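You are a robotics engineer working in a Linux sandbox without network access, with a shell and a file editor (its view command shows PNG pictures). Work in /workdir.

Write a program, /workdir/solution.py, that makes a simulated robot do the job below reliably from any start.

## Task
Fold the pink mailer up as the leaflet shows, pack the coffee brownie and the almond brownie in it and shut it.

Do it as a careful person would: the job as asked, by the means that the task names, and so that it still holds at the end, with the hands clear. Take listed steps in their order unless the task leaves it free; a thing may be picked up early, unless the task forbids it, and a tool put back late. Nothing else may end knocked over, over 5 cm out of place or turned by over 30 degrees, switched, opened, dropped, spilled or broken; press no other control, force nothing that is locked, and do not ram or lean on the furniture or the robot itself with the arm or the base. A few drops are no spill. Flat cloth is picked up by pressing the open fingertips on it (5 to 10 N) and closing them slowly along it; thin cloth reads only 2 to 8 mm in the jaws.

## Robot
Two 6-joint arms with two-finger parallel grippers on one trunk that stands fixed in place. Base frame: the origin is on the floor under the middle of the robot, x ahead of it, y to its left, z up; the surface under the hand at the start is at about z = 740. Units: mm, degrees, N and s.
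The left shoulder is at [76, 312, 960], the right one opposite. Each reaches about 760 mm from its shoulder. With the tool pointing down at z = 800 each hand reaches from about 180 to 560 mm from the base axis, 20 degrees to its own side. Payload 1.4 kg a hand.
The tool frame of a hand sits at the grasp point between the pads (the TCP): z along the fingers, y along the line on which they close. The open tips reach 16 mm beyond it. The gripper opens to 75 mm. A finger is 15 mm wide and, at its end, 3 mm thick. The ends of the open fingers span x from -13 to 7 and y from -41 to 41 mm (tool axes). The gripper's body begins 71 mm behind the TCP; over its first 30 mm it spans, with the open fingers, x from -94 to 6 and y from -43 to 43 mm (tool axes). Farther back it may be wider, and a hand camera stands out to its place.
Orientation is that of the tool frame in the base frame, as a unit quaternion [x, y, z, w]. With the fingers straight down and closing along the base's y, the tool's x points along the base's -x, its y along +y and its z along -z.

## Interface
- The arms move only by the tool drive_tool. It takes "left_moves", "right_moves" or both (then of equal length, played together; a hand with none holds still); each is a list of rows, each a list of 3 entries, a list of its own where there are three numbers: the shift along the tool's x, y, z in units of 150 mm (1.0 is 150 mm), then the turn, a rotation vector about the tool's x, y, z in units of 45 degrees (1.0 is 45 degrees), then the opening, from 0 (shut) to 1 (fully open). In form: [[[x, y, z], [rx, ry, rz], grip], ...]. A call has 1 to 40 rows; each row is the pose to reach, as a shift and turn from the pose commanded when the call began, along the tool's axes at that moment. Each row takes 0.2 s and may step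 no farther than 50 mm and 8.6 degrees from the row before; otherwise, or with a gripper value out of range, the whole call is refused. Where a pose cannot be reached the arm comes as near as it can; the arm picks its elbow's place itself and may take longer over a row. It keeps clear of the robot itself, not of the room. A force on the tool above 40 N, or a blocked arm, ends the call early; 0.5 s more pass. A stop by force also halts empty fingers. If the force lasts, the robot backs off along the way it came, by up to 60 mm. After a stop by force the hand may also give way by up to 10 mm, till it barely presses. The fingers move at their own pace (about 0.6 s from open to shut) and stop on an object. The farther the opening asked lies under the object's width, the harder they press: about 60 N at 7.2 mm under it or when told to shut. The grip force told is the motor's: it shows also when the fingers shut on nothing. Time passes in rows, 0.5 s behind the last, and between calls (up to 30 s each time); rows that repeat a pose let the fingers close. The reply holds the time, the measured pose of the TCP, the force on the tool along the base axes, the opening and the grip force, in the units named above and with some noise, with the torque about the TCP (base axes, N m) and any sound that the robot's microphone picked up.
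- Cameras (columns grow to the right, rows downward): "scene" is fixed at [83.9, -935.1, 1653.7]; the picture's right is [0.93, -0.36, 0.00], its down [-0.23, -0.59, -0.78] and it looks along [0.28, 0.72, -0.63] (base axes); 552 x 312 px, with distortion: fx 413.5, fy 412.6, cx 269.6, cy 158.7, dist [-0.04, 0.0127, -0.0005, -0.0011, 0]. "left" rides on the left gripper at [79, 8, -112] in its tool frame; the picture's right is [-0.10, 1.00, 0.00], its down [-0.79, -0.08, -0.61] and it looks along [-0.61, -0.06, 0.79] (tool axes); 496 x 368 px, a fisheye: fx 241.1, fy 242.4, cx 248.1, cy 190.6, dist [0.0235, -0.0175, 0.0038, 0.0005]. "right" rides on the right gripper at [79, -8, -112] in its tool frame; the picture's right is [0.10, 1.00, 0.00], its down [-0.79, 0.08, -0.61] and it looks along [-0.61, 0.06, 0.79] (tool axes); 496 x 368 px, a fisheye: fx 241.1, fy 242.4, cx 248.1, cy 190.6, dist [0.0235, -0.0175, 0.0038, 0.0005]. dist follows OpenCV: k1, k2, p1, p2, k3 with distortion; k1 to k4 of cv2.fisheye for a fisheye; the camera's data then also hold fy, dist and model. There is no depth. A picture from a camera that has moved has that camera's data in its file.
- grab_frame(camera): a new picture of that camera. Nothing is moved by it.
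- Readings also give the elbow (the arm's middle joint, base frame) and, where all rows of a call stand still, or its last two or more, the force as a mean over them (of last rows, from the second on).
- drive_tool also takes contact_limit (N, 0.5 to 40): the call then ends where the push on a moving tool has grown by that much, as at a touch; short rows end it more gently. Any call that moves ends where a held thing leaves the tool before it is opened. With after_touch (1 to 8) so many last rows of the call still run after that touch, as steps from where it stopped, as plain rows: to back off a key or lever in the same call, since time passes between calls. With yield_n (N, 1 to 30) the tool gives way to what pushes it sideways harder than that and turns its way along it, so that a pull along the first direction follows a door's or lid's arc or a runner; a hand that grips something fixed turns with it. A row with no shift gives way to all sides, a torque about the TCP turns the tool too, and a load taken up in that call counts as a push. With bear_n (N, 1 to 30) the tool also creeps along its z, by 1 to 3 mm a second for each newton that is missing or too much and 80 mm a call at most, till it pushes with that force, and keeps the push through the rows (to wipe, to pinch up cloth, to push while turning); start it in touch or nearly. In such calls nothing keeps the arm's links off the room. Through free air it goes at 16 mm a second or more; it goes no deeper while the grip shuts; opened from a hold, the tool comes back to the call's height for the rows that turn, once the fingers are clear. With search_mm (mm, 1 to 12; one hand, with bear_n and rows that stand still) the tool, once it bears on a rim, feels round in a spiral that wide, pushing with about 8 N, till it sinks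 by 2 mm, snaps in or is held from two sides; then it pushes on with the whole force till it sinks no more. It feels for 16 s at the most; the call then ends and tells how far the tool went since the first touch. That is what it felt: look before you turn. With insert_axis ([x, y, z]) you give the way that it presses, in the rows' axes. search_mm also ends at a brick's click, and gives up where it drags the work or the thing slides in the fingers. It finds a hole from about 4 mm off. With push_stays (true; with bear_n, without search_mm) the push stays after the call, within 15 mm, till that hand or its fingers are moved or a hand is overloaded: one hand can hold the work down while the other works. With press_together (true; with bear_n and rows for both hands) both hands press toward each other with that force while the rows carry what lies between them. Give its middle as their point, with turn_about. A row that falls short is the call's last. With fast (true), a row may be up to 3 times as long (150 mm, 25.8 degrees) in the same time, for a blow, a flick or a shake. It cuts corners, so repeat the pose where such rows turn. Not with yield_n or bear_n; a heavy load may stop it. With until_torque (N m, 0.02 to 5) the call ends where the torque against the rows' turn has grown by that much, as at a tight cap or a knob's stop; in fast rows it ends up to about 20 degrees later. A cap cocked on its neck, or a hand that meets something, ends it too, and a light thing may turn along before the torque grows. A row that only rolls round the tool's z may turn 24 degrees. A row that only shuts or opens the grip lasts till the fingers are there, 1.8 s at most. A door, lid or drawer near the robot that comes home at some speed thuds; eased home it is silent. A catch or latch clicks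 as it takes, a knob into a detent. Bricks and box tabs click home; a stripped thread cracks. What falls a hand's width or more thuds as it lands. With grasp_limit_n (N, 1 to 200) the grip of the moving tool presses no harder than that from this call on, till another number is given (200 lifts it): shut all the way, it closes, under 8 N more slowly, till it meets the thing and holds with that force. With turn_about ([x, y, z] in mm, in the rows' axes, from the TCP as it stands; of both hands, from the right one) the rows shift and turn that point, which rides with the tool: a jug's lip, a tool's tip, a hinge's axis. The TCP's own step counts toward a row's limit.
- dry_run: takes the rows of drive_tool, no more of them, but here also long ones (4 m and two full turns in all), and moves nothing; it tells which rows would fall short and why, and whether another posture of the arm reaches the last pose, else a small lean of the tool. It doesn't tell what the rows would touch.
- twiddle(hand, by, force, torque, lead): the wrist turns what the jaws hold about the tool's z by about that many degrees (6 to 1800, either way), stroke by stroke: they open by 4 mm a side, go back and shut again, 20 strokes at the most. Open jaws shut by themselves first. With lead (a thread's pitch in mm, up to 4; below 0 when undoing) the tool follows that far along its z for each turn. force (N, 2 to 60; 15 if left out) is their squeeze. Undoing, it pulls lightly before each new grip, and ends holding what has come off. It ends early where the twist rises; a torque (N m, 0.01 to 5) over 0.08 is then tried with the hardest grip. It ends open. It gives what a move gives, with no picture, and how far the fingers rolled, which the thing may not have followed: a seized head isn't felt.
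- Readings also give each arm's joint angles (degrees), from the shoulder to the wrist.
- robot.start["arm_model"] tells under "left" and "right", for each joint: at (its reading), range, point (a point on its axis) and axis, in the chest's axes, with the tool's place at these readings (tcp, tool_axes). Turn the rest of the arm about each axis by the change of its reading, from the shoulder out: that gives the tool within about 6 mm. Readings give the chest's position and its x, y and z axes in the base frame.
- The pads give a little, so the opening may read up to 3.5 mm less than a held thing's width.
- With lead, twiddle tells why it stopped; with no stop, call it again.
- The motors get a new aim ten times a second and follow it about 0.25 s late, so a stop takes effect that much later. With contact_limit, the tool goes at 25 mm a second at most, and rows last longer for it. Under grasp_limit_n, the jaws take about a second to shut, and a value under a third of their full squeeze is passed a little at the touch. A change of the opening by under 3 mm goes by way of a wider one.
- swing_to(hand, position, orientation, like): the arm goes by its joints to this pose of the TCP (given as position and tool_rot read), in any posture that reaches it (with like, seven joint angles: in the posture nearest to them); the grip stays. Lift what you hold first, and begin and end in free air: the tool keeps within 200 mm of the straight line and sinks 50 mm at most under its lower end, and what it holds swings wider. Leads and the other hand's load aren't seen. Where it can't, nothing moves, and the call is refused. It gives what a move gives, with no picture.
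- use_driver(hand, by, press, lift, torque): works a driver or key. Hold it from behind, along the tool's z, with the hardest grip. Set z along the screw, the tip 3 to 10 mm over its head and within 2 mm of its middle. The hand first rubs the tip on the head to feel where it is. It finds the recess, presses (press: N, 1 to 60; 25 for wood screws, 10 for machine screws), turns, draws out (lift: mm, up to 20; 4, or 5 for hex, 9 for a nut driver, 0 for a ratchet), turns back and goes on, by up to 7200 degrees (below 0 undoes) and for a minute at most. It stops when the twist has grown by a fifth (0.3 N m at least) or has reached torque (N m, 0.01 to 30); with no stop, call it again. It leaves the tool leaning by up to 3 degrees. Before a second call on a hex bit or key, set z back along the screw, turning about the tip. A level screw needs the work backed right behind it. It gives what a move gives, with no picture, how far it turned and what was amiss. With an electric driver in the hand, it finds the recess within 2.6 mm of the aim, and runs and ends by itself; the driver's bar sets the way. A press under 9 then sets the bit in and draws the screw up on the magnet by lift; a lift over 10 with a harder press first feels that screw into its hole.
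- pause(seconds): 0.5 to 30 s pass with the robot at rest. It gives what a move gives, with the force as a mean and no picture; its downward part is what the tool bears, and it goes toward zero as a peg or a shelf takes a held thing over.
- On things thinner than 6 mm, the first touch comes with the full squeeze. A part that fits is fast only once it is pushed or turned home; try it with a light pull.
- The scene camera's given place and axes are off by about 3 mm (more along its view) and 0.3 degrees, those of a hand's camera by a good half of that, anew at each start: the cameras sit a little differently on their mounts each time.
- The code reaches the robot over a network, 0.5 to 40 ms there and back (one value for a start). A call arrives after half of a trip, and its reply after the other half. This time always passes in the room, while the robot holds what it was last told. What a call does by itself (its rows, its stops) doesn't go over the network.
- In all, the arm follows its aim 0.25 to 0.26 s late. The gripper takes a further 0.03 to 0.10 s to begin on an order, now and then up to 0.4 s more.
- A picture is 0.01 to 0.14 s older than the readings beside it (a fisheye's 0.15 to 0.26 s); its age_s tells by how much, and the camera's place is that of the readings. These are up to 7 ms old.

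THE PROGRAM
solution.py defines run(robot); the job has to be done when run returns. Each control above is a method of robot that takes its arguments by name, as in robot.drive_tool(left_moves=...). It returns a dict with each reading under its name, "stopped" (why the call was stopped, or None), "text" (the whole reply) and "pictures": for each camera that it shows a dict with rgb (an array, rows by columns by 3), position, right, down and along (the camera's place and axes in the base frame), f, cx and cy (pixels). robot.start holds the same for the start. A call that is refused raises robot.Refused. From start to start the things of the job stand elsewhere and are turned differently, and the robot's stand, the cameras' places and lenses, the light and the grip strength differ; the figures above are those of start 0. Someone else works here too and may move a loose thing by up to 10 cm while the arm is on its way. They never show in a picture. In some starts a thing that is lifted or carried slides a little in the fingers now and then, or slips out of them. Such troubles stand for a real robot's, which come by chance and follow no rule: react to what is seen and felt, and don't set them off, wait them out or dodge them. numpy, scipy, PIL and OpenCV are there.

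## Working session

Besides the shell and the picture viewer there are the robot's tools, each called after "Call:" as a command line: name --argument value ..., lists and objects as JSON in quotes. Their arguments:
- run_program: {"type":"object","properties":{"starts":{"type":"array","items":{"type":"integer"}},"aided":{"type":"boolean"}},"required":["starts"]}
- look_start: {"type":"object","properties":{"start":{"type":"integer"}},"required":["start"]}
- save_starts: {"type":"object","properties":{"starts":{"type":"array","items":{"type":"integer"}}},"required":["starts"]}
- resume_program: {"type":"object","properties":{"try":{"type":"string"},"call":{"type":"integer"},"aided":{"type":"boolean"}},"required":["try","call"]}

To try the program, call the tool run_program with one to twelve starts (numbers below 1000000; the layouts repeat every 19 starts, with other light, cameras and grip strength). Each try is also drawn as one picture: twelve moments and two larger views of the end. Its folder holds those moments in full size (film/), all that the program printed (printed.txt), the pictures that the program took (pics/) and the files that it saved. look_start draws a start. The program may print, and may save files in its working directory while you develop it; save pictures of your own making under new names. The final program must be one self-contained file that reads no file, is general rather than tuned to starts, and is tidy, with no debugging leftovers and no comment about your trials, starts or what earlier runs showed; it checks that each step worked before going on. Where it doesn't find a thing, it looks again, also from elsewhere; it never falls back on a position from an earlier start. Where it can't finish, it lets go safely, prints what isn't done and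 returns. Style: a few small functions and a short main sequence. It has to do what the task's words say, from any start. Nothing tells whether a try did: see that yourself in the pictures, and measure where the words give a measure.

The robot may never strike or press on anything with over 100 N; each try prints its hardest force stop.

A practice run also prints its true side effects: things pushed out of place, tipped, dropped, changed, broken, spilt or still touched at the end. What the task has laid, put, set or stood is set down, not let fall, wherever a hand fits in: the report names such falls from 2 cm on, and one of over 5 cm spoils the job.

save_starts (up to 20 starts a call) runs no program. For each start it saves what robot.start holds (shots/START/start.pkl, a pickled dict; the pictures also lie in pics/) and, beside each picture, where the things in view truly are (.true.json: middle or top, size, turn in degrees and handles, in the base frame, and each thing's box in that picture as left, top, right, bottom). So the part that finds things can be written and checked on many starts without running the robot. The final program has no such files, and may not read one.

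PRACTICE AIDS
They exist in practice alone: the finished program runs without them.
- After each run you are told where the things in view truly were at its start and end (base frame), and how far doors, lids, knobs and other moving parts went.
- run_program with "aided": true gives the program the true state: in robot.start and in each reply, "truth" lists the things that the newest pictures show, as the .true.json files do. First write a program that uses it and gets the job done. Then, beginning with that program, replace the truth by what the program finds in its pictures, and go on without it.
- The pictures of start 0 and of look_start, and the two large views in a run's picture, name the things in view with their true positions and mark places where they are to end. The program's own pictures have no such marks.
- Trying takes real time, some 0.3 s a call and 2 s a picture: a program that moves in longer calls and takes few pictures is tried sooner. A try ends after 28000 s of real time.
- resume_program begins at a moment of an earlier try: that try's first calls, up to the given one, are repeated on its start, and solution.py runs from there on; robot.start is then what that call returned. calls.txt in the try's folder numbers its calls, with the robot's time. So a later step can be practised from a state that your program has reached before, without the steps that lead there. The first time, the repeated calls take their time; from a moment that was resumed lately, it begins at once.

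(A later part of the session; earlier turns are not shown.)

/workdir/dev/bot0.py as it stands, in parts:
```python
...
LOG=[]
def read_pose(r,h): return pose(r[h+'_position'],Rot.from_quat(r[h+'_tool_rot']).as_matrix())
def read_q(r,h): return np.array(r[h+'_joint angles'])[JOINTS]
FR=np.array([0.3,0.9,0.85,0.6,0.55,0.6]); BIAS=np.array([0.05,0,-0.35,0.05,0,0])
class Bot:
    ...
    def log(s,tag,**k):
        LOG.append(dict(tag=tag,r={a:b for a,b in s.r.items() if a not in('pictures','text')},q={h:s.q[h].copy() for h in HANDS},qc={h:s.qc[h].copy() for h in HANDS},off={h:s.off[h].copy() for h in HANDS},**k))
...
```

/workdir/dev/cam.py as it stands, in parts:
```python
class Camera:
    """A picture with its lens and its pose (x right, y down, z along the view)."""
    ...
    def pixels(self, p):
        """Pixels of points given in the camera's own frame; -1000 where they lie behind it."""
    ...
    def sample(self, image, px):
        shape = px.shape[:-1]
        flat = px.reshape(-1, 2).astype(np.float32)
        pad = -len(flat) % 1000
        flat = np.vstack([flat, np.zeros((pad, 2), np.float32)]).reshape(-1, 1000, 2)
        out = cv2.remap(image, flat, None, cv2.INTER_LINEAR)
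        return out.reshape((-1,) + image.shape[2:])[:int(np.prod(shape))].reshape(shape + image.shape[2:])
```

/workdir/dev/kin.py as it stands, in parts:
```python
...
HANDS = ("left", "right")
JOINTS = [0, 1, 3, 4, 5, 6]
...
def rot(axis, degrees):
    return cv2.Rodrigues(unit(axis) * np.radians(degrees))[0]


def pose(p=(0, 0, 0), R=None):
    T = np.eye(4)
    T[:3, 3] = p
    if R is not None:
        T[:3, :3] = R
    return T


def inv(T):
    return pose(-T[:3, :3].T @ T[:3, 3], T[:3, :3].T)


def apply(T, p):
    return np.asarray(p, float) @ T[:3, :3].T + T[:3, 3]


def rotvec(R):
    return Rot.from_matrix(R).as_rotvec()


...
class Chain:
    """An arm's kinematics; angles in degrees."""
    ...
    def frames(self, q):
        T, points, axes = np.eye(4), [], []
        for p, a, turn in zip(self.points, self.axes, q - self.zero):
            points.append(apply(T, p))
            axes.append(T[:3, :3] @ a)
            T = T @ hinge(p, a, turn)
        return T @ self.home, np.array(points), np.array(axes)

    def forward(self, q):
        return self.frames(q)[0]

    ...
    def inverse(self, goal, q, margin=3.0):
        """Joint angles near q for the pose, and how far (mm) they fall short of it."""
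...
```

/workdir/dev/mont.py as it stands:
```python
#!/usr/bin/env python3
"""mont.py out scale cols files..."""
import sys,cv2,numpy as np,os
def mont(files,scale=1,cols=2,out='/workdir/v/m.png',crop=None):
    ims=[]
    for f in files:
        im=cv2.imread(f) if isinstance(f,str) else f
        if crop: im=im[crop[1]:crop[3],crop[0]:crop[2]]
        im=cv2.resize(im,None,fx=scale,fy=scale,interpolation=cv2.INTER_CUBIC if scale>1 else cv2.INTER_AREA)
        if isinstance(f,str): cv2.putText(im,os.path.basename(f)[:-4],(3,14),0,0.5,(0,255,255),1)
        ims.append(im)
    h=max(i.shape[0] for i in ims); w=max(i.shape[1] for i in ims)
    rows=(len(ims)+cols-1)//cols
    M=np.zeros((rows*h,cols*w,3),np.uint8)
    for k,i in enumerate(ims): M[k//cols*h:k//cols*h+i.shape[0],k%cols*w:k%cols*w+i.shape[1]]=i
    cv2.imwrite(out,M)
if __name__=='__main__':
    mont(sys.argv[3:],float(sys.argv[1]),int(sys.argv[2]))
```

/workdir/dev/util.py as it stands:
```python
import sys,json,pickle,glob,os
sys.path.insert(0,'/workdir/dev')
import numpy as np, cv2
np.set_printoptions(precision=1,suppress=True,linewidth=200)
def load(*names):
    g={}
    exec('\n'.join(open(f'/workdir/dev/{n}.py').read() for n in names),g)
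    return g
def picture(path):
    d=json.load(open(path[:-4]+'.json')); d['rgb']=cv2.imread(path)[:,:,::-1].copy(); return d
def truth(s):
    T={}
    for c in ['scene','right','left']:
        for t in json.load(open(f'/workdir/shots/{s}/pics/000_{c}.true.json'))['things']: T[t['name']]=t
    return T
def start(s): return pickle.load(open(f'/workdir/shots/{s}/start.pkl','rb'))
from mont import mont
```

Call:
run_program --starts '[17,4]' --aided true

```text
start 17: the program crashed; ended at 96 s after 55 calls; force stops 0; side effects: none; picture: runs/004_start17/film.png
truly, at the start (base frame, mm): pink mailer middle [384.0, -31.0, 741.0], turned -90.0 degrees; coffee brownie middle [540.0, 257.0, 750.0], turned 69.0 degrees; pink mailer inside top [388.0, -31.0, 743.0], turned -90.0 degrees; almond brownie middle [364.0, -406.0, 750.0], turned -140.0 degrees; pink mailer right front ear middle [293.0, -154.0, 741.0], turned to -0.0 degrees (shut 90.0, open 0.0); pink mailer right outer wall middle [385.0, -161.0, 741.0], turned to 0.0 degrees (shut 90.0, open 0.0); pink mailer right wall top middle [385.0, -196.0, 741.0], turned to 0.0 degrees (shut 90.0, open 0.0); pink mailer right inner wall middle [385.0, -231.0, 741.0], turned to 0.0 degrees (shut 90.0, open 0.0); pink mailer front wall middle [291.0, -32.0, 741.0], turned to 0.0 degrees (shut 90.0, open 0.0); pink mailer right back ear middle [476.0, -153.0, 741.0], turned to 0.0 degrees (shut 90.0, open 0.0); pink mailer back wall middle [477.0, -31.0, 741.0], turned to -0.0 degrees (shut 90.0, open 0.0); pink mailer left front ear middle [291.0, 90.0, 741.0], turned to -0.0 degrees (shut 90.0, open 0.0); pink mailer left outer wall middle [383.0, 99.0, 741.0], turned to 0.0 degrees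 (shut 90.0, open 0.0); pink mailer right lid wing middle [570.0, -141.0, 741.0], turned to 0.0 degrees (shut 90.0, open 0.0); pink mailer left inner wall middle [382.0, 168.0, 741.0], turned to 0.0 degrees (shut 90.0, open 0.0); pink mailer lid middle [568.0, -30.0, 741.0], turned to -0.0 degrees (shut 90.0, open 0.0)
truly, at the end (base frame, mm): pink mailer middle [384.0, -31.0, 741.0], turned -90.0 degrees; coffee brownie middle [540.0, 257.0, 750.0], turned 69.0 degrees; pink mailer inside top [388.0, -31.0, 743.0], turned -90.0 degrees; almond brownie middle [364.0, -406.0, 750.0], turned -140.0 degrees; pink mailer front wall middle [291.0, -32.0, 741.0], turned to 0.0 degrees (shut 90.0, open 0.0); pink mailer left front ear middle [291.0, 90.0, 741.0], turned to -0.0 degrees (shut 90.0, open 0.0); pink mailer left outer wall middle [383.0, 99.0, 741.0], turned to 0.0 degrees (shut 90.0, open 0.0); pink mailer right front ear middle [293.0, -154.0, 741.0], turned to -0.0 degrees (shut 90.0, open 0.0); pink mailer left wall top middle [383.0, 133.0, 741.0], turned to 0.0 degrees (shut 90.0, open 0.0); pink mailer right outer wall middle [385.0, -161.0, 741.0], turned to 0.0 degrees (shut 90.0, open 0.0); pink mailer back wall middle [477.0, -31.0, 741.0], turned to -0.0 degrees (shut 90.0, open 0.0); pink mailer left inner wall middle [382.0, 168.0, 741.0], turned to 0.0 degrees (shut 90.0, open 0.0); pink mailer left back ear middle [475.0, 92.0, 741.0], turned to 0.0 degrees (shut 90.0, open 0.0); pink mailer right wall top middle [385.0, -196.0, 741.0], turned to 0.0 degrees (shut 90.0, open 0.0); pink mailer right back ear middle [476.0, -153.0, 741.0], turned to 0.0 degrees (shut 90.0, open 0.0); pink mailer right inner wall middle [385.0, -231.0, 741.0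], turned to 0.0 degrees (shut 90.0, open 0.0)
truly, parts that move: pink mailer right front ear turns from 90 (shut) to 0 (open) degrees: -0 at the start, -0 to -0 on the way, -0 at the end; pink mailer right outer wall turns from 90 (shut) to 0 (open) degrees: 0 at the start, 0 to 0 on the way, 0 at the end; pink mailer right wall top turns from 90 (shut) to 0 (open) degrees: 0 at the start, 0 to 0 on the way, 0 at the end; pink mailer right inner wall turns from 90 (shut) to 0 (open) degrees: 0 at the start, 0 to 0 on the way, 0 at the end; pink mailer front wall turns from 90 (shut) to 0 (open) degrees: 0 at the start, 0 to 0 on the way, 0 at the end; pink mailer right back ear turns from 90 (shut) to 0 (open) degrees: 0 at the start, 0 to 0 on the way, 0 at the end; pink mailer back wall turns from 90 (shut) to 0 (open) degrees: -0 at the start, -0 to -0 on the way, -0 at the end; pink mailer left front ear turns from 90 (shut) to 0 (open) degrees: -0 at the start, -0 to -0 on the way, -0 at the end
Traceback (most recent call last):
  File "solution.py", line 134, in run
    b.go(h,T,hold=4); b.grab(h); k+=1
    ~~~~^^^^^^^^^^^^
  File "solution.py", line 116, in go
    s.r=s.robot.drive_tool(**{h+'_moves':rows}); s.cmd[h]=C; s.log(tag,e=e)
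        ~~~~~~~~~~~~~~~~~~^^^^^^^^^^^^^^^^^^^^^
Refused: row 33 steps farther than a row can; nothing moved

start 4: the program ran to its end; ended at 170 s after 93 calls; force stops 0; side effects: none; picture: runs/004_start4/film.png
truly, at the start (base frame, mm): pink mailer middle [408.0, -47.0, 741.0], turned -69.0 degrees; coffee brownie middle [520.0, 332.0, 750.0], turned -178.0 degrees; pink mailer inside top [412.0, -46.0, 743.0], turned -69.0 degrees; almond brownie middle [397.0, -311.0, 750.0], turned -173.0 degrees; pink mailer right front ear middle [366.0, -194.0, 741.0], turned to -0.0 degrees (shut 90.0, open 0.0); pink mailer right outer wall middle [454.0, -169.0, 741.0], turned to 0.0 degrees (shut 90.0, open 0.0); pink mailer front wall middle [321.0, -80.0, 741.0], turned to 0.0 degrees (shut 90.0, open 0.0); pink mailer right wall top middle [467.0, -201.0, 741.0], turned to 0.0 degrees (shut 90.0, open 0.0); pink mailer right inner wall middle [479.0, -233.0, 741.0], turned to 0.0 degrees (shut 90.0, open 0.0); pink mailer right back ear middle [537.0, -129.0, 741.0], turned to 0.0 degrees (shut 90.0, open 0.0); pink mailer back wall middle [495.0, -14.0, 741.0], turned to -0.0 degrees (shut 90.0, open 0.0); pink mailer left front ear middle [278.0, 35.0, 741.0], turned to -0.0 degrees (shut 90.0, open 0.0); pink mailer left outer wall middle [361.0, 74.0, 741.0], turned to 0.0 degrees (shut 90.0, open 0.0); pink mailer right lid wing middle [620.0, -84.0, 741.0], turned to 0.0 degrees (shut 90.0, open 0.0); pink mailer left wall top middle [349.0, 107.0, 741.0], turned to 0.0 degrees (shut 90.0, open 0.0); pink mailer left back ear middle [450.0, 100.0, 741.0], turned to 0.0 degrees (shut 90.0, open 0.0)
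truly, at the end (base frame, mm): pink mailer middle [408.0, -47.0, 741.0], turned -69.0 degrees; coffee brownie middle [520.0, 332.0, 750.0], turned -178.0 degrees; pink mailer inside top [412.0, -46.0, 743.0], turned -69.0 degrees; almond brownie middle [397.0, -311.0, 750.0], turned -173.0 degrees; pink mailer right front ear middle [366.0, -194.0, 741.0], turned to -0.0 degrees (shut 90.0, open 0.0); pink mailer right inner wall middle [479.0, -233.0, 741.0], turned to 0.0 degrees (shut 90.0, open 0.0); pink mailer right wall top middle [467.0, -201.0, 741.0], turned to 0.0 degrees (shut 90.0, open 0.0); pink mailer left inner wall middle [337.0, 139.0, 741.0], turned to 0.0 degrees (shut 90.0, open 0.0); pink mailer right outer wall middle [454.0, -169.0, 741.0], turned to 0.0 degrees (shut 90.0, open 0.0); pink mailer left wall top middle [349.0, 107.0, 741.0], turned to 0.0 degrees (shut 90.0, open 0.0); pink mailer front wall middle [321.0, -80.0, 741.0], turned to 0.0 degrees (shut 90.0, open 0.0); pink mailer left outer wall middle [361.0, 74.0, 741.0], turned to 0.0 degrees (shut 90.0, open 0.0)
truly, parts that move: pink mailer right front ear turns from 90 (shut) to 0 (open) degrees: -0 at the start, -0 to -0 on the way, -0 at the end; pink mailer right outer wall turns from 90 (shut) to 0 (open) degrees: 0 at the start, 0 to 0 on the way, 0 at the end; pink mailer front wall turns from 90 (shut) to 0 (open) degrees: 0 at the start, 0 to 0 on the way, 0 at the end; pink mailer right wall top turns from 90 (shut) to 0 (open) degrees: 0 at the start, 0 to 0 on the way, 0 at the end; pink mailer right inner wall turns from 90 (shut) to 0 (open) degrees: 0 at the start, 0 to 0 on the way, 0 at the end; pink mailer right back ear turns from 90 (shut) to 0 (open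) degrees: 0 at the start, 0 to 0 on the way, 0 at the end; pink mailer back wall turns from 90 (shut) to 0 (open) degrees: -0 at the start, -0 to -0 on the way, -0 at the end; pink mailer left front ear turns from 90 (shut) to 0 (open) degrees: -0 at the start, -0 to -0 on the way, -0 at the end
wall 170 sim 169.9
```

```bash
cd /workdir; cat > dev/outl0.py <<'E'
HALF=[(0,-116),(6,-118),(10,-124),(95,-124),(127,-123),(150,-109),(150,-64),(161.5,-61.5),(161.5,-61),(168,-56),(230,-56),(230,56),(168,56),(161.5,61),(161.5,61.5),(150,64),(150,109),(127,123),(95,124),(90,125),(105,134),(125,155),(137,175),(141,190),(141,222),(87,238),(87,244),(82,244),(82,285),(78,296),(68,301),(0,301)]
def outline(step=3.0):
    P=np.array(HALF+[(-u,v) for u,v in HALF[::-1]],float); pts=[];tan=[]
    for a,b in zip(P[:-1],P[1:]):
        L=np.linalg.norm(b-a)
        if L<3: continue
        n=max(1,int(L/step))
        for s in (np.arange(n)+.5)/n: pts.append(a+s*(b-a)); tan.append((b-a)/L)
    pts=np.array(pts);tan=np.array(tan)
    return np.c_[pts,np.zeros(len(pts))],np.c_[tan,np.zeros(len(pts))]
def pinkness(rgb):
    f=np.log(cv2.GaussianBlur(rgb.astype(np.float32),(0,0),0.7)+12)
    return f[...,0]+f[...,2]-2*f[...,1]
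def fit_edges(cam,T,pts,tan,ranges=(25,15,8,4,3)):
    """T: blank in camera frame"""
    m=pinkness(cam.rgb); val=cam.rgb.max(2).astype(np.float32)
    out=np.c_[tan[:,1],-tan[:,0],tan[:,2]]
    for R in ranges:
        px=cam.pixels(apply(T,pts)); t=cam.pixels(apply(T,pts+tan))-px; o=cam.pixels(apply(T,pts+out))-px
        n=np.c_[t[:,1],-t[:,0]]; n/=np.linalg.norm(n,axis=1)[:,None]+1e-9; n*=np.sign((n*o).sum(1))[:,None]
        d=np.arange(-R-3,R+3.01,0.5); S=px[:,None]+d[None,:,None]*n[:,None]
        prof=cam.sample(m,S); br=cam.sample(val,S)
        g=prof[:,4:-8]-prof[:,8:-4]; g[(np.minimum(br[:,:-12],br[:,12:])<90)]=0
        k=g[:,1:-1].argmax(1)+1; i=np.arange(len(k)); a,b_,c=g[i,k-1],g[i,k],g[i,k+1]
        off=d[6:-6][k]+0.5*np.clip(0.5*(a-c)/(a-2*b_+c-1e-9),-1,1); ok=b_>0.18
        tgt=px+off[:,None]*n
        for it in range(6):
            def res(x):
                return ((cam.pixels(apply(pose(x[:3],cv2.Rodrigues(x[3:]/200)[0])@T,pts[ok]))-tgt[ok])*n[ok]).sum(1)
            r=res(np.zeros(6)); J=np.array([(res(e*0.01)-r)/0.01 for e in np.eye(6)]).T
            w=1/(1+(r/(0.3+R/8))**2)
            x=-np.linalg.solve((J.T*w)@J+(0.3 if R>10 else 1e-3)*np.eye(6),(J.T*w)@r); T=pose(x[:3],cv2.Rodrigues(x[3:]/200)[0])@T
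    return T,ok.sum(),np.median(abs(r))
E
cat > dev/a_views.py <<'E'
from util import *
globals().update(load('kin','cam','outl0'))
am,L=pickle.load(open('runs/004_start4/log.pkl','rb'))
T4=truth(4); d=np.array(T4['pink mailer right inner wall']['handles'][0])-T4['pink mailer left front ear']['handles'][0]
yaw=np.degrees(np.arctan2(d[1],d[0])-np.arctan2(88,366.6)); print(yaw)
M=pose([408,-47,742.5],rot([0,0,1],yaw))
pts,tan=outline(); res=[]
g=np.stack(np.meshgrid(np.arange(-250,250,0.25),np.arange(320,-140,-0.25),[0]),-1)[:,:,0]
acc=0;W=0
for e in L:
    if e['tag']!='grab' or e['cam']=='scene': continue
    c=Camera(e['pic']); T,n,r=fit_edges(c,inv(c.pose)@M,pts,tan); true=M@inv(T)
    h=e['cam']; tool=pose(e['r'][h+'_position'],Rot.from_quat(e['r'][h+'_tool_rot']).as_matrix()); tt=true@inv(c.pose)@tool
    if len(res)%4==0: print(h,n,round(r,2),tt[:3,3]-tool[:3,3],np.degrees(rotvec(tt[:3,:3]@tool[:3,:3].T)))
    res.append((h,np.array(e['r'][h+'_joint angles'])[JOINTS],tool,tt,n,r,e['off'][h],e['q'][h]))
    if r<0.6 and n>120:
        p=apply(T,g); px=c.pixels(p); im=c.sample(c.rgb,px).astype(np.float32)
        good=cv2.erode((c.rgb.max(2)>110).astype(np.uint8),np.ones((13,13),np.uint8),borderValue=0); good[235:]=0
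        dist=np.linalg.norm(p,axis=-1); w=c.sample(good.astype(np.float32),px)*(abs(p@T[:3,2])/dist/dist**2*1e4)**3
        acc=acc+im*w[...,None];W=W+w
pickle.dump(res,open('v/views.pkl','wb'))
im=(acc/(W[...,None]+1e-12)).astype(np.uint8)[:,:,::-1].copy(); cv2.imwrite('v/tex.png',im)
im=im[:,960:].copy()
for u in range(0,250,10): cv2.line(im,(40+u*4,0),(40+u*4,8),(0,0,0)); (u%50==0) and cv2.putText(im,str(u),(30+u*4,22),0,.5,(0,0,0))
for p in pts: cv2.circle(im,(int(40+p[0]*4),int((320-p[1])*4)),1,(255,0,0),-1)
cv2.imwrite('v/m.png',cv2.resize(im,None,fx=.75,fy=.75,interpolation=cv2.INTER_AREA))
E
python3 dev/a_views.py
```

```text
-69.1770448961685
left 356 0.5 [  0.1 -10.1  -0. ] [-2.7 -2.7  1.4]
left 383 0.55 [ -2.8 -11.6   0.3] [-3.  -3.1  1. ]
left 242 0.4 [  1.9 -12.1  10.8] [-2.1 -1.8  1.8]
left 341 0.46 [ 2.5 -9.3  1. ] [-1.2 -3.2  1.2]
left 197 0.32 [-5.3 -5.2  1.1] [-2.8 -2.   1.1]
left 337 0.54 [ -2.9 -12.    3.3] [-2.6 -1.8  1.2]
right 204 0.45 [3.8 1.7 0.4] [-2.4  1.1 -0.2]
right 332 0.5 [ 0.2 -0.6 -4.4] [-3.1  0.8 -0.1]
right 322 0.59 [-1.9  1.9 -3.3] [-3.5  0.3 -0.4]
right 391 0.51 [ 5.2 -1.1 -1.3] [-2.8 -0.5  0.6]
right 392 0.44 [ 4.3 -2.1 -0.8] [-3.1 -0.1  0.3]
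```

View /workdir/v/m.png

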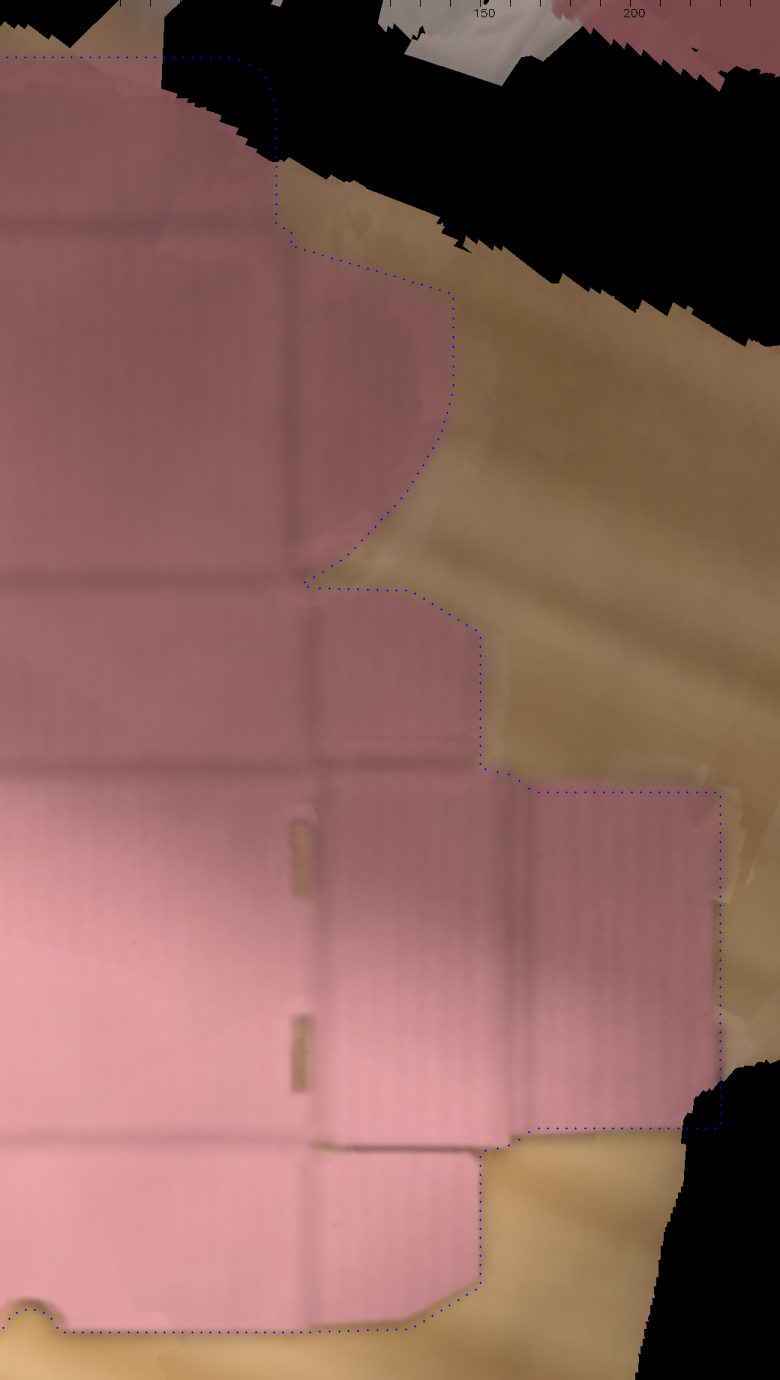

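```bash
cd /workdir; cat > dev/a_outl.py <<'E'
from util import *
G=load('kin','cam','outl0'); globals().update(G)
from scipy.optimize import least_squares
am,L=pickle.load(open('runs/004_start4/log.pkl','rb'))
M=pose([408,-47,743],rot([0,0,1],-69.18))
half=np.array([(0,-115.5),(7,-118),(11,-124.5),(95,-124.5),(126,-123),(150,-109),(150,-64),(161.5,-61),(161.5,-58.5),(228,-57),(228,-44),(231,-43),(231,-22),(228,-21),(228,21),(231,22),(231,43),(228,44),(228,57),(161.5,58.5),(161.5,61),(150,64),(150,109),(126,123),(95,124),(90,125),(105,134),(125,155),(137,175),(141,190),(141,222),(87,238),(87,244),(82,244),(82,285),(78,296),(68,301),(0,301)],float)
views=[e for e in L if e['tag']=='grab' and e['cam']!='scene']
cams=[Camera(e['pic']) for e in views]; Ts=[inv(c.pose)@M for c in cams]
g=np.stack(np.meshgrid(np.arange(-250,250,0.25),np.arange(-140,320,0.25),[0]),-1)[:,:,0]
for it in range(3):
    G['HALF']=[tuple(p) for p in half]; pts,tan=outline(); acc=0;W=0
    for i,c in enumerate(cams):
        Ts[i],n,r=fit_edges(c,Ts[i],pts,tan,(25,15,8,4,3) if it==0 else (4,3))
        if r<0.6 and n>150:
            p=apply(Ts[i],g); px=c.pixels(p); im=c.sample(np.dstack([pinkness(c.rgb),np.log(c.rgb.sum(2).astype(np.float32)+9)]),px)
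            good=cv2.erode((c.rgb.max(2)>85).astype(np.uint8),np.ones((9,9),np.uint8),borderValue=0); good[235:]=0
            dist=np.linalg.norm(p,axis=-1); w=c.sample(good.astype(np.float32),px)*(abs(p@Ts[i][:3,2])/dist/dist**2*1e4)**2
            acc=acc+im*w[...,None];W=W+w
    tex=(acc/(W[...,None]+1e-14)).astype(np.float32)
    def S(ch,uv): return cv2.remap(tex[...,ch].copy(),((uv+[250,140])*4).astype(np.float32),None,cv2.INTER_LINEAR)
    d=np.arange(-5,5.01,.1); A=[];B=[]
    for ax,val,rng in [(1,v,(a,b)) for v in(-61.5,61.5,124.5,244.2) for a,b in((-75,-20),(20,75))]+[(0,s*u,r) for s in(1,-1) for u,r in((98.3,(-15,15)),(94.8,(-115,-70)),(94.8,(70,115)),(87,(150,220)))]:
        t=np.linspace(*rng,40); uv=np.zeros((40,len(d),2)); uv[...,ax]=val+d; uv[...,1-ax]=t[:,None]
        pr=S(1,uv).mean(0); pr=pr-np.linspace(pr[0],pr[-1],len(d)); w=np.maximum(0,pr.min()*.5-pr); o=(w*d).sum()/w.sum()
        p=np.zeros(2);p[ax]=val;p[1-ax]=t.mean(); row=np.zeros(6); row[ax*3:ax*3+3]=[1,p[0]/100,p[1]/100]; A.append(row);B.append(o)
    x=np.linalg.lstsq(np.array(A),B,rcond=None)[0]; print('creases',np.array(B),x)
    warp=lambda uv: uv+x.reshape(2,3)[:,0]+uv/100@x.reshape(2,3)[:,1:].T
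    rows=[];rhs=[]
    for k,(a,b) in enumerate(zip(half[:-1],half[1:])):
        Ln=np.linalg.norm(b-a)
        if Ln<6 or k in(6,20): continue
        n=np.array([b[1]-a[1],a[0]-b[0]])/Ln
        for s in np.linspace(.2,.8,5):
            for m in([1,1],[-1,1]):
                uv=((a+s*(b-a))+d[:,None]*n)*m; pr=S(0,warp(uv[None]))[0]; gr=pr[:-20]-pr[20:]
                if gr.max()<0.1 or (abs(pr)<1e-6).any(): continue
                w=np.maximum(0,gr-.6*gr.max()); row=np.zeros(half.shape); row[k]=(1-s)*n; row[k+1]=s*n; rows.append(row.ravel()); rhs.append((w*d[10:-10]).sum()/w.sum())
    R=np.array(rows); dx=np.linalg.solve(R.T@R+0.15*np.eye(R.shape[1]),R.T@rhs).reshape(-1,2); dx[[0,-1],0]=0; half+=dx
print([tuple(map(float,p)) for p in half.round(1)])
# error model
G['HALF']=[tuple(p) for p in half]; pts,tan=outline(); st=start(4); out=[]
for e,c,T in zip(views,cams,Ts):
    T,n,r=fit_edges(c,T,pts,tan,(4,3,3)); h=e['cam']; tool=pose(e['r'][h+'_position'],Rot.from_quat(e['r'][h+'_tool_rot']).as_matrix())
    out.append(dict(h=h,q=np.array(e['r'][h+'_joint angles'])[JOINTS],tool=tool,true=M@inv(T)@inv(c.pose)@tool,n=n,r=r,off=e['off'][h],qd=e['q'][h],mount=inv(tool)@c.pose))
pickle.dump(out,open('v/views.pkl','wb'))
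E
python3 dev/a_outl.py
cat > dev/a_err.py <<'E'
from util import *
globals().update(load('kin'))
V=pickle.load(open('v/views.pkl','rb')); st=start(4)
for h in HANDS:
    ch=Chain(st,h); print(h,'mount',V[0 if h=='left' else -1]['mount'][:3,3]); D=[]
    for v in V:
        if v['h']!=h or v['n']<200: continue
        q1,_=ch.inverse(v['true'],v['q'],-5); q0,_=ch.inverse(v['tool'],v['q'],-5)
        print(v['n'],round(v['r'],2),q0.round(0),'hid',q1-q0,'dir',np.sign(v['off']).astype(int),'trk',q0-v['qd'])
E
python3 dev/a_err.py
```

```text
creases [ 0.8  1.1  1.5  1.3  1.   1.3  0.7  0.8 -0.6 -0.9 -0.7 -0.4  1.6  0.7  1.1  0.7] [ 0.2 -0.9  0.   1.1  0.1 -0.1]
creases [ 0.1  0.3  0.7  0.4  0.2  0.4  0.1  0.3 -0.2 -0.4  0.2  0.1  1.4  0.3  0.8  0.2] [ 0.3 -0.4  0.   0.3  0.1 -0. ]
creases [-0.1  0.1  0.4  0.2 -0.1  0.1  0.1  0.2  0.1 -0.   0.6  0.3  1.1  0.1  0.4 -0. ] [ 0.3 -0.1  0.   0.1  0.1  0. ]
[(0.0, -115.2), (7.1, -117.9), (11.6, -126.8), (92.9, -125.2), (128.5, -121.6), (153.1, -108.3), (153.3, -64.0), (161.5, -61.0), (161.5, -60.5), (230.4, -57.7), (231.4, -44.0), (233.2, -43.0), (233.1, -22.0), (230.3, -21.0), (230.4, 21.0), (232.9, 22.0), (233.8, 43.0), (230.6, 44.0), (230.3, 55.9), (161.5, 58.7), (161.5, 61.0), (153.3, 64.0), (153.3, 106.6), (127.3, 120.4), (98.3, 122.2), (90.9, 126.5), (107.5, 132.4), (126.3, 151.7), (141.7, 176.4), (141.8, 188.7), (141.8, 219.3), (89.3, 237.3), (87.6, 244.0), (82.8, 244.0), (82.8, 284.3), (76.5, 295.2), (66.7, 301.1), (0.0, 301.0)]
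left mount [  79.5    7.7 -112. ]
376 0.17 [ 30.  44.  77.  61. 101.  -7.] hid [ 0.9 -3.9  5.9 -5.9 -0.8  2.4] dir [ 1  1 -1  1  1 -1] trk [ 0.4 -0.2 -0.2 -0.  -0.2 -0.1]
364 0.17 [ 32.  37.  85.  57.  85. -16.] hid [ 1.1 -3.6  4.9 -5.4 -0.3  2.7] dir [ 1 -1  1 -1 -1 -1] trk [ 0.1  0.5  0.  -0.3 -0.1 -0.1]
349 0.16 [ 48.  55.  47.  66. 108.  66.] hid [ 1.2 -5.5  9.8 -7.7 -0.7  2.5] dir [ 1  1 -1  1  1  1] trk [ 0.1 -0.6 -0.  -0.1 -0.3 -0. ]
323 0.19 [35. 56. 42. 69. 76. 35.] hid [  0.9  -7.4  13.3 -10.   -0.4   2.1] dir [-1  1 -1  1 -1 -1] trk [-0.1 -0.4 -1.2 -0.   0.4 -0. ]
386 0.18 [ 31.  22. 103.  52.  95.  45.] hid [ 1.4 -3.4  3.6 -4.  -0.8  2.5] dir [-1 -1  1 -1  1  1] trk [-0.2  0.1  1.5 -0.3  0.2 -0.4]
249 0.21 [ 62.  49.  63.  48. 112. -29.] hid [ 1.8 -2.7  5.1 -5.5  0.1  3.1] dir [ 1  1 -1 -1  1 -1] trk [ 0.1 -0.2 -0.8 -0.  -0.2  0. ]
381 0.17 [41. 41. 73. 70. 94. -1.] hid [ 1.6 -3.4  5.1 -5.5 -0.5  3. ] dir [-1 -1  1  1 -1  1] trk [-0.2  0.6  0.2 -0.2 -0.2 -0. ]
379 0.17 [ 48.  21. 110.  32. 104.  -6.] hid [ 2.1 -2.5  2.9 -3.6  0.1  3.4] dir [ 1 -1  1 -1  1 -1] trk [-0.1  0.5 -0.4  0.4 -0.3  0. ]
251 0.2 [23. 39. 74. 48. 99. 64.] hid [ 0.6 -4.3  6.  -5.5 -1.   1.6] dir [-1  1 -1  1 -1  1] trk [ 0.1 -0.4 -0.2  0.1  0.   0.1]
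290 0.18 [ 37.  56.  54.  66.  84. -56.] hid [ 0.9 -5.8 10.2 -8.7 -0.6  2.5] dir [ 1  1 -1  1  1 -1] trk [ 0.1 -0.3 -0.5  0.4 -0.  -0.1]
385 0.23 [ 39.  31.  98.  38. 103. -48.] hid [ 1.4 -3.1  4.2 -4.7 -0.3  2.7] dir [ 1 -1  1 -1  1  1] trk [-0.1  0.3  0.1  0.1 -0.3  0. ]
386 0.24 [ 46.  39.  83.  57. 103.  75.] hid [ 1.3 -2.6  3.9 -4.6 -0.7  2.8] dir [ 1 -1  1  1 -1  1] trk [ 0.   0.8 -0.3  0.4 -0.1  0.2]
357 0.16 [ 20.  35.  83.  73.  71. -28.] hid [ 0.8 -4.2  5.4 -6.1 -0.5  2.3] dir [-1  1 -1  1 -1 -1] trk [-0.1 -0.5  0.1  0.1  0.  -0.3]
290 0.22 [ 32.  33.  98.  30.  61. -37.] hid [ 0.9 -3.8  5.3 -6.2  0.   2.5] dir [ 1  1  1 -1 -1 -1] trk [ 0.  -0.1 -0.1  0.2  0.1 -0. ]
265 0.22 [33. 60. 38. 55. 81. 19.] hid [  0.6  -8.4  13.6 -10.8  -0.4   1.7] dir [ 1  1 -1  1  1  1] trk [ 0.1  0.3 -1.4  0.2  0.2  0.2]
346 0.18 [28. 40. 87. 53. 77. -8.] hid [ 1.1 -3.7  5.3 -5.8 -0.4  2.4] dir [-1 -1  1  1  1 -1] trk [-0.   0.4  2.   0.3  0.3 -0.2]
205 0.23 [41. 54. 56. 70. 63.  7.] hid [ 1.1 -4.8  8.4 -8.  -0.3  2.5] dir [ 1  1 -1  1 -1  1] trk [ 0.3 -0.7  0.3 -0.4  0.3  0.2]
412 0.2 [ 33.  11. 119.  37. 102.  20.] hid [ 1.9 -3.5  2.9 -3.  -0.4  2.9] dir [-1 -1  1 -1  1  1] trk [-0.2 -0.   0.1  0.1 -0.1 -0.3]
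382 0.21 [48. 40. 74. 60. 88. 67.] hid [ 1.4 -3.2  5.  -5.7 -0.3  2.7] dir [ 1  1 -1  1 -1  1] trk [ 0.  -0.4  0.4 -0.7 -0.   0. ]
277 0.19 [ 51.  33.  95.  45.  96. -51.] hid [ 1.9 -2.7  4.1 -5.1 -0.3  3.4] dir [ 1 -1  1 -1  1 -1] trk [ 0.1  0.8 -0.6  0.5 -0.1  0.2]
342 0.21 [46. 37. 91. 40. 82. 66.] hid [ 1.3 -2.7  4.  -5.1 -0.2  2.5] dir [ 1 -1  1 -1 -1  1] trk [ 0.1  0.8 -0.4  0.3  0.2  0.3]
373 0.2 [ 38.  49.  71.  51. 121. -65.] hid [ 1.5 -3.7  6.5 -5.9 -0.5  2.7] dir [-1 -1  1 -1  1 -1] trk [ 0.2  0.9 -0.   0.3 -0.2  0.5]
right mount [  80.1   -7.5 -112.1]
399 0.18 [38. 33. 95. 53. 99. 38.] hid [-0.   1.2 -1.7  1.8  1.9 -0.6] dir [ 1  1 -1  1  1  1] trk [ 0.  -0.2 -0.3  0.3 -0.4  0. ]
413 0.17 [ 45.  35.  79.  61. 111.  76.] hid [-0.2  1.4 -1.9  1.8  1.9 -0.9] dir [ 1  1 -1  1  1  1] trk [ 0.2 -0.5 -0.1  0.1 -0.2 -0. ]
205 0.18 [15. 32. 96. 53. 90. 61.] hid [ 0.4  1.5 -2.5  2.2  2.1  0.2] dir [-1  1  1  1 -1 -1] trk [-0.3 -0.   0.3  0.3  0.1  0.1]
359 0.18 [ 26.  20. 110.  40.  86.  69.] hid [ 0.1  1.4 -1.6  1.8  2.2 -0.5] dir [ 1 -1  1 -1 -1  1] trk [ 0.2  0.7 -0.3 -0.  -0.   0.1]
256 0.15 [27. 55. 59. 48. 70. 21.] hid [ 0.2  2.2 -3.8  3.5  2.1 -0.4] dir [ 1  1 -1  1 -1 -1] trk [ 0.1 -0.4 -0.5  0.3  0.2  0.1]
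352 0.16 [ 29.  17. 116.  33.  86.  59.] hid [ 0.1  1.4 -1.5  1.6  2.  -0.6] dir [ 1 -1  1  1  1  1] trk [-0.2  0.2 -0.3  0.7  0.2 -0.1]
340 0.21 [ 28.  22. 119.  12.  93. -61.] hid [ 0.2  1.5 -1.5  2.2  1.8 -0.7] dir [-1 -1  1 -1 -1 -1] trk [ 0.2  0.4 -0.   0.3  0.   0.1]
385 0.19 [ 24.  39.  83.  57.  88. -69.] hid [ 0.3  1.3 -2.1  2.5  2.1 -0.5] dir [-1  1 -1  1 -1 -1] trk [ 0.1 -0.4 -0.1  0.1 -0.1  0.1]
201 0.2 [ 5. 36. 87. 56. 90. 49.] hid [ 0.9  1.5 -2.5  2.6  1.8  0.1] dir [-1 -1  1 -1  1  1] trk [ 0.1  0.9 -0.4  0.2  0.1  0.1]
385 0.2 [ 35.  40.  79.  70. 102.  -5.] hid [ 0.   1.4 -2.2  2.2  1.8 -0.3] dir [ 1  1 -1  1  1 -1] trk [ 0.2 -0.4 -0.3  0.  -0.  -0.2]
327 0.17 [ 29.  39.  81.  44.  75. -16.] hid [ 0.3  1.5 -2.3  2.8  1.9 -0.6] dir [-1  1  1 -1 -1 -1] trk [-0.   0.6 -0.5  0.6 -0.  -0.4]
378 0.18 [31. 50. 78. 65. 58. 58.] hid [ 0.1  1.6 -2.8  2.4  2.2 -0.3] dir [ 1 -1  1 -1 -1  1] trk [ 0.   0.2 -0.  -0.1  0.3 -0.1]
363 0.17 [36. 47. 64. 69. 88. 61.] hid [-0.   2.2 -3.3  2.7  2.  -0.5] dir [ 1 -1 -1  1  1  1] trk [ 0.   0.4 -0.4  0.2  0.2  0.1]
389 0.19 [ 31.  36.  81.  73.  86. -49.] hid [ 0.3  1.4 -1.9  2.2  2.  -0.5] dir [-1 -1  1 -1  1 -1] trk [ 0.1  0.5  0.1 -0.2  0.  -0.1]
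397 0.23 [ 46.  50.  62.  78. 103.   0.] hid [-0.2  1.7 -2.6  2.4  1.9 -0.6] dir [ 1  1 -1  1  1  1] trk [ 0.2 -0.1 -0.7  0.3 -0.   0.1]
438 0.16 [ 10.  16. 119.  33.  77.  23.] hid [ 0.9  1.1 -1.5  1.8  2.   0. ] dir [-1 -1  1 -1 -1  1] trk [-0.2  0.4 -0.2  0.2  0.1 -0.1]
299 0.18 [ 34.  21. 107.  48. 107.  75.] hid [-0.2  1.3 -1.5  1.5  1.9 -0.8] dir [ 1  1 -1  1  1  1] trk [-0.1 -0.2 -0.  -0.1 -0.2 -0.2]
294 0.21 [ 40.  38.  78.  32.  99. -24.] hid [ 0.1  1.5 -2.2  2.8  1.5 -0.8] dir [-1  1 -1 -1 -1 -1] trk [-0.1 -0.4 -0.1 -0.   0.1 -0. ]
392 0.22 [ 43.  30.  96.  53. 103. -20.] hid [-0.2  1.3 -1.6  2.   1.9 -0.7] dir [ 1 -1  1  1  1  1] trk [-0.   0.8 -0.8  0.5  0.   0.1]
308 0.17 [ 43.  32.  89.  63.  91. -67.] hid [-0.4  1.1 -1.5  2.1  2.2 -0.8] dir [ 1  1 -1  1 -1 -1] trk [ 0.  -0.3 -0.2  0.1 -0.1  0.2]
419 0.22 [  9.  24. 106.  36.  65. -78.] hid [ 0.5  1.1 -1.6  2.4  2.1 -0.3] dir [-1  1  1 -1 -1 -1] trk [-0.3 -0.3  0.6 -0.2  0.2 -0.2]
368 0.18 [ 30.  25. 100.  52.  98.  62.] hid [-0.   1.3 -1.6  1.6  1.9 -0.6] dir [ 1  1 -1  1  1  1] trk [ 0.  -0.2 -0.5  0.5 -0.1  0.1]
```

```bash
cd /workdir; cat > dev/a_err.py <<'E'
from util import *
globals().update(load('kin'))
from scipy.optimize import least_squares
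np.set_printoptions(precision=2)
V=pickle.load(open('v/views.pkl','rb')); st=start(4)
def tw(x): return pose(x[:3],cv2.Rodrigues(np.radians(x[3:6]))[0])
for h in HANDS:
    ch=Chain(st,h); D=[v for v in V if v['h']==h]
    for v in D:
        v['q0']=ch.inverse(v['tool'],v['q'],-5)[0]; T,P,A=ch.frames(v['q0'])
        tip=apply(T,[-44,0,-110]); ms=[(1.2,(P[1]+P[2])/2,1),(1.0,(P[2]+P[3])/2,2),(.4,P[3],3),(.4,P[4],4),(.8,tip,5)]
        v['g']=np.array([sum(m*np.cross((c-P[j])/1000,[0,0,-9.8])@A[j] for m,c,k in ms if k>=j) for j in range(6)])
    B=pose(ch.points[0]); W=pose([-44,0,-130])
    def model(x,v):
        q=v['q0']+x[0:6]+x[18:24]*v['g']+x[24:30]*np.sign(v['off'])+x[30:36]*(v['q0']-[30,35,85,50,90,0])/50
        return B@tw(x[6:12])@inv(B)@ch.forward(q)@W@tw(x[12:18])@inv(W)
    def res(x,v):
        T=model(x,v); return np.r_[v['true'][:3,3]-T[:3,3],np.degrees(rotvec(v['true'][:3,:3]@T[:3,:3].T))*4]
    for name,idx in [('off',range(6)),('off+base',range(12)),('off+tool',[*range(6),*range(12,18)]),('off+sag',[*range(6),*range(18,24)]),('obt',range(18)),('obt+sag',range(24)),('obts+lash',range(30)),('all',range(36))]:
        idx=list(idx)
        def full(y): x=np.zeros(36); x[idx]=y; return x
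        s=least_squares(lambda y:np.r_[np.concatenate([res(full(y),v) for v in D]),y*0.2],np.zeros(len(idx)))
        R=np.array([res(full(s.x),v) for v in D]); print(h,name,np.sqrt((R**2).mean(0))/[1,1,1,4,4,4])
        if name in('obt','obts+lash','off+sag'): print('    ',s.x)
E
python3 dev/a_err.py
```

```text
left off [3.01 3.92 3.59 0.27 0.61 0.25]
left off+base [1.49 1.25 1.94 0.27 0.34 0.22]
left off+tool [2.79 3.69 3.13 0.37 0.54 0.26]
left off+sag [2.41 3.43 3.15 0.51 0.57 0.24]
     [ 1.13 -4.53  1.19 -5.13 -0.53  2.36  0.    0.1   0.72 -0.6   2.89 -0.17]
left obt [1.29 0.99 1.87 0.27 0.32 0.2 ]
     [ -0.14   0.28  -0.5   -3.44  -1.86   0.63 -18.03   3.03  -2.89   0.56  -0.95   0.14  -1.21  -0.98  -2.66  -0.18   0.08  -0.63]
left obt+sag [1.27 1.09 1.71 0.24 0.28 0.19]
left obts+lash [1.06 0.9  1.58 0.2  0.27 0.09]
     [ -0.1    1.19   0.31  -2.75  -1.95   0.65 -19.83   4.71  -2.47   0.41  -1.17   0.1   -1.34  -0.88  -1.46  -0.3    0.08  -0.64  -0.    -0.01  -0.34  -0.53   0.85  -0.06  -0.16   0.02  -0.06  -0.17
  -0.1   -0.06]
left all [1.1  0.85 1.53 0.19 0.26 0.08]
right off [1.8  2.03 1.01 0.17 0.24 0.21]
right off+base [1.23 0.93 0.67 0.18 0.22 0.17]
right off+tool [1.59 1.88 0.88 0.13 0.18 0.2 ]
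right off+sag [1.44 2.05 0.73 0.19 0.21 0.21]
     [ 0.14  1.89 -2.03  1.95  1.95 -0.44  0.   -0.05  0.02  0.75 -0.65  0.03]
right obt [0.69 0.75 0.59 0.16 0.16 0.16]
     [ 0.19 -0.31  0.91  1.21  1.76 -0.11  9.13  1.95 -1.47 -0.27 -0.3   0.19 -0.04  0.87 -1.06 -0.26  0.   -0.11]
right obt+sag [0.57 0.67 0.43 0.09 0.1  0.16]
right obts+lash [0.38 0.46 0.27 0.06 0.06 0.12]
     [ 0.15 -0.38 -0.    1.56  1.71 -0.17  7.65  1.92 -1.14 -0.23 -0.38  0.15  0.48  0.92  0.88 -0.2  -0.03 -0.17 -0.    0.04  0.04  0.64  0.63 -0.01 -0.14 -0.07  0.   -0.04 -0.07 -0.06]
right all [0.37 0.46 0.27 0.06 0.07 0.1 ]
```

```bash
cd /workdir
cat > dev/a_fric.py <<'E'
from util import *
globals().update(load('kin'))
np.set_printoptions(precision=3)
from scipy.optimize import least_squares
def Ry(a): return rot([0,1,0],a)
def fk(q,p,side):
    s=np.radians; a=q[1]+q[2]+q[3]-180+p[7]
    P=np.array([p[0],0,0])+p[1]*Ry(q[1])[:,2]+p[2]*Ry(q[1]+q[2]-p[3])[:,2]-p[4]*Ry(a)[:,2]
    R=rot([0,0,1],q[0])@Ry(a)@rot([1,0,0],90-q[4])@rot([0,0,1],-q[5])@np.diag([-1,1,-1.])
    T=pose(rot([0,0,1],q[0])@P+[60,-300,0]+R@[p[5],0,p[6]],R)
    M=np.diag([1,-1,1,1.]); return M@T@M if side=='left' else T
D=[]
for s in range(19):
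    st=start(s)
    for h in HANDS:
        m=st['arm_model'][h]; D.append((np.array(m['at'])[JOINTS],h,np.array(m['tcp']),np.array(m['tool_axes']).T,np.array(m['point'][3]),np.array(m['point'][4])))
def res(p): return np.concatenate([np.r_[fk(q,p,h)[:3,3]-t,200*(fk(q,p,h)[:3,:3]-R).ravel(),p[1]-np.linalg.norm([np.hypot(e[0]-60,abs(e[1])-300)-p[0],e[2]]),p[2]-np.linalg.norm(e-w)] for q,h,t,R,e,w in D])
s=least_squares(res,[20,264,252.2,13.76,74,43.9,166.3,0]); print(s.x,abs(s.fun).max())
np.set_printoptions(precision=2)
def grav(q):
    r1=np.sin(np.radians(q[1])); r2=np.sin(np.radians(q[1]+q[2]-13.76)); r3=np.sin(np.radians(q[1]+q[2]+q[3]))
    g3=1.7*r3; g2=5.2*r2+g3; return np.array([0,g2+8.5*r1,g2,g3,0,0])
for run in ['004_start4','003_start4','003_start17','003_start6']:
    am,L=pickle.load(open(f'runs/{run}/log.pkl','rb'))
    for h in HANDS:
        X=[];prev=None
        for e in L:
            q=np.array(e['r'][h+'_joint angles'])[JOINTS]
            if prev is not None and e['tag']!='swing': X.append((q,e['qc'][h]-q,np.where(abs(q-prev)>2,np.sign(q-prev),0)))
            prev=q
        o=[]
        for j in range(6):
            A=np.array([[d[j],1]+([d[j]*grav(q)[j]/10] if j==1 and run[2]=='4' else []) for q,e,d in X if d[j]]); b=np.array([e[j] for q,e,d in X if d[j]]); x=np.linalg.lstsq(A,b,rcond=None)[0]; o.append(f'{x}~{np.std(A@x-b):.2f}')
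        print(run,h,*o)
E
python3 dev/a_fric.py
```

```text
[ 19.989 264.004 252.246  13.772  73.806  43.998 166.544  -0.001] 0.08649964614943428
004_start4 left [0.21 0.  ]~0.17 [-2.52 -0.56  2.96]~1.14 [ 0.21 -0.04]~0.82 [ 0.47 -0.05]~0.48 [0.56 0.1 ]~0.33 [ 0.53 -0.07]~0.31
004_start4 right [0.2  0.07]~0.16 [-1.12 -0.15  1.99]~1.00 [ 0.65 -0.13]~0.48 [ 0.33 -0.03]~0.44 [ 0.52 -0.08]~0.29 [ 0.58 -0.  ]~0.14
003_start4 left [0.3  0.09]~0.14 [ 0.97 -0.12]~0.11 [0.63 0.07]~0.18 [ 0.92 -0.03]~0.22 [ 0.98 -0.12]~0.13 [1.2  0.02]~0.07
003_start4 right [0.35 0.09]~0.11 [0.9 0.1]~0.15 [0.72 0.02]~0.15 [ 1.02 -0.01]~0.18 [ 1.02 -0.03]~0.04 [1.03 0.09]~0.08
003_start17 left [0.22 0.02]~0.04 [ 1.05 -0.17]~0.11 [0.72 0.01]~0.18 [ 1.   -0.06]~0.11 [ 1.2 -0. ]~0.07 [ 1.07 -0.06]~0.04
003_start17 right [0.25 0.1 ]~0.05 [0.75 0.08]~0.18 [ 0.62 -0.18]~0.18 [ 1.05 -0.08]~0.05 [ 1.12 -0.03]~0.04 [ 1.12 -0.01]~0.04
003_start6 left [ 0.47 -0.29]~0.19 [ 0.98 -0.14]~0.13 [0.75 0.19]~0.05 [ 0.83 -0.3 ]~0.28 [ 0.97 -0.08]~0.22 [1.22 0.09]~0.04
003_start6 right [0.2  0.05]~0.11 [0.67 0.19]~0.15 [ 0.9  -0.35]~0.16 [0.97 0.1 ]~0.13 [ 1.1  -0.05]~0.11 [ 1.15 -0.02]~0.11
```

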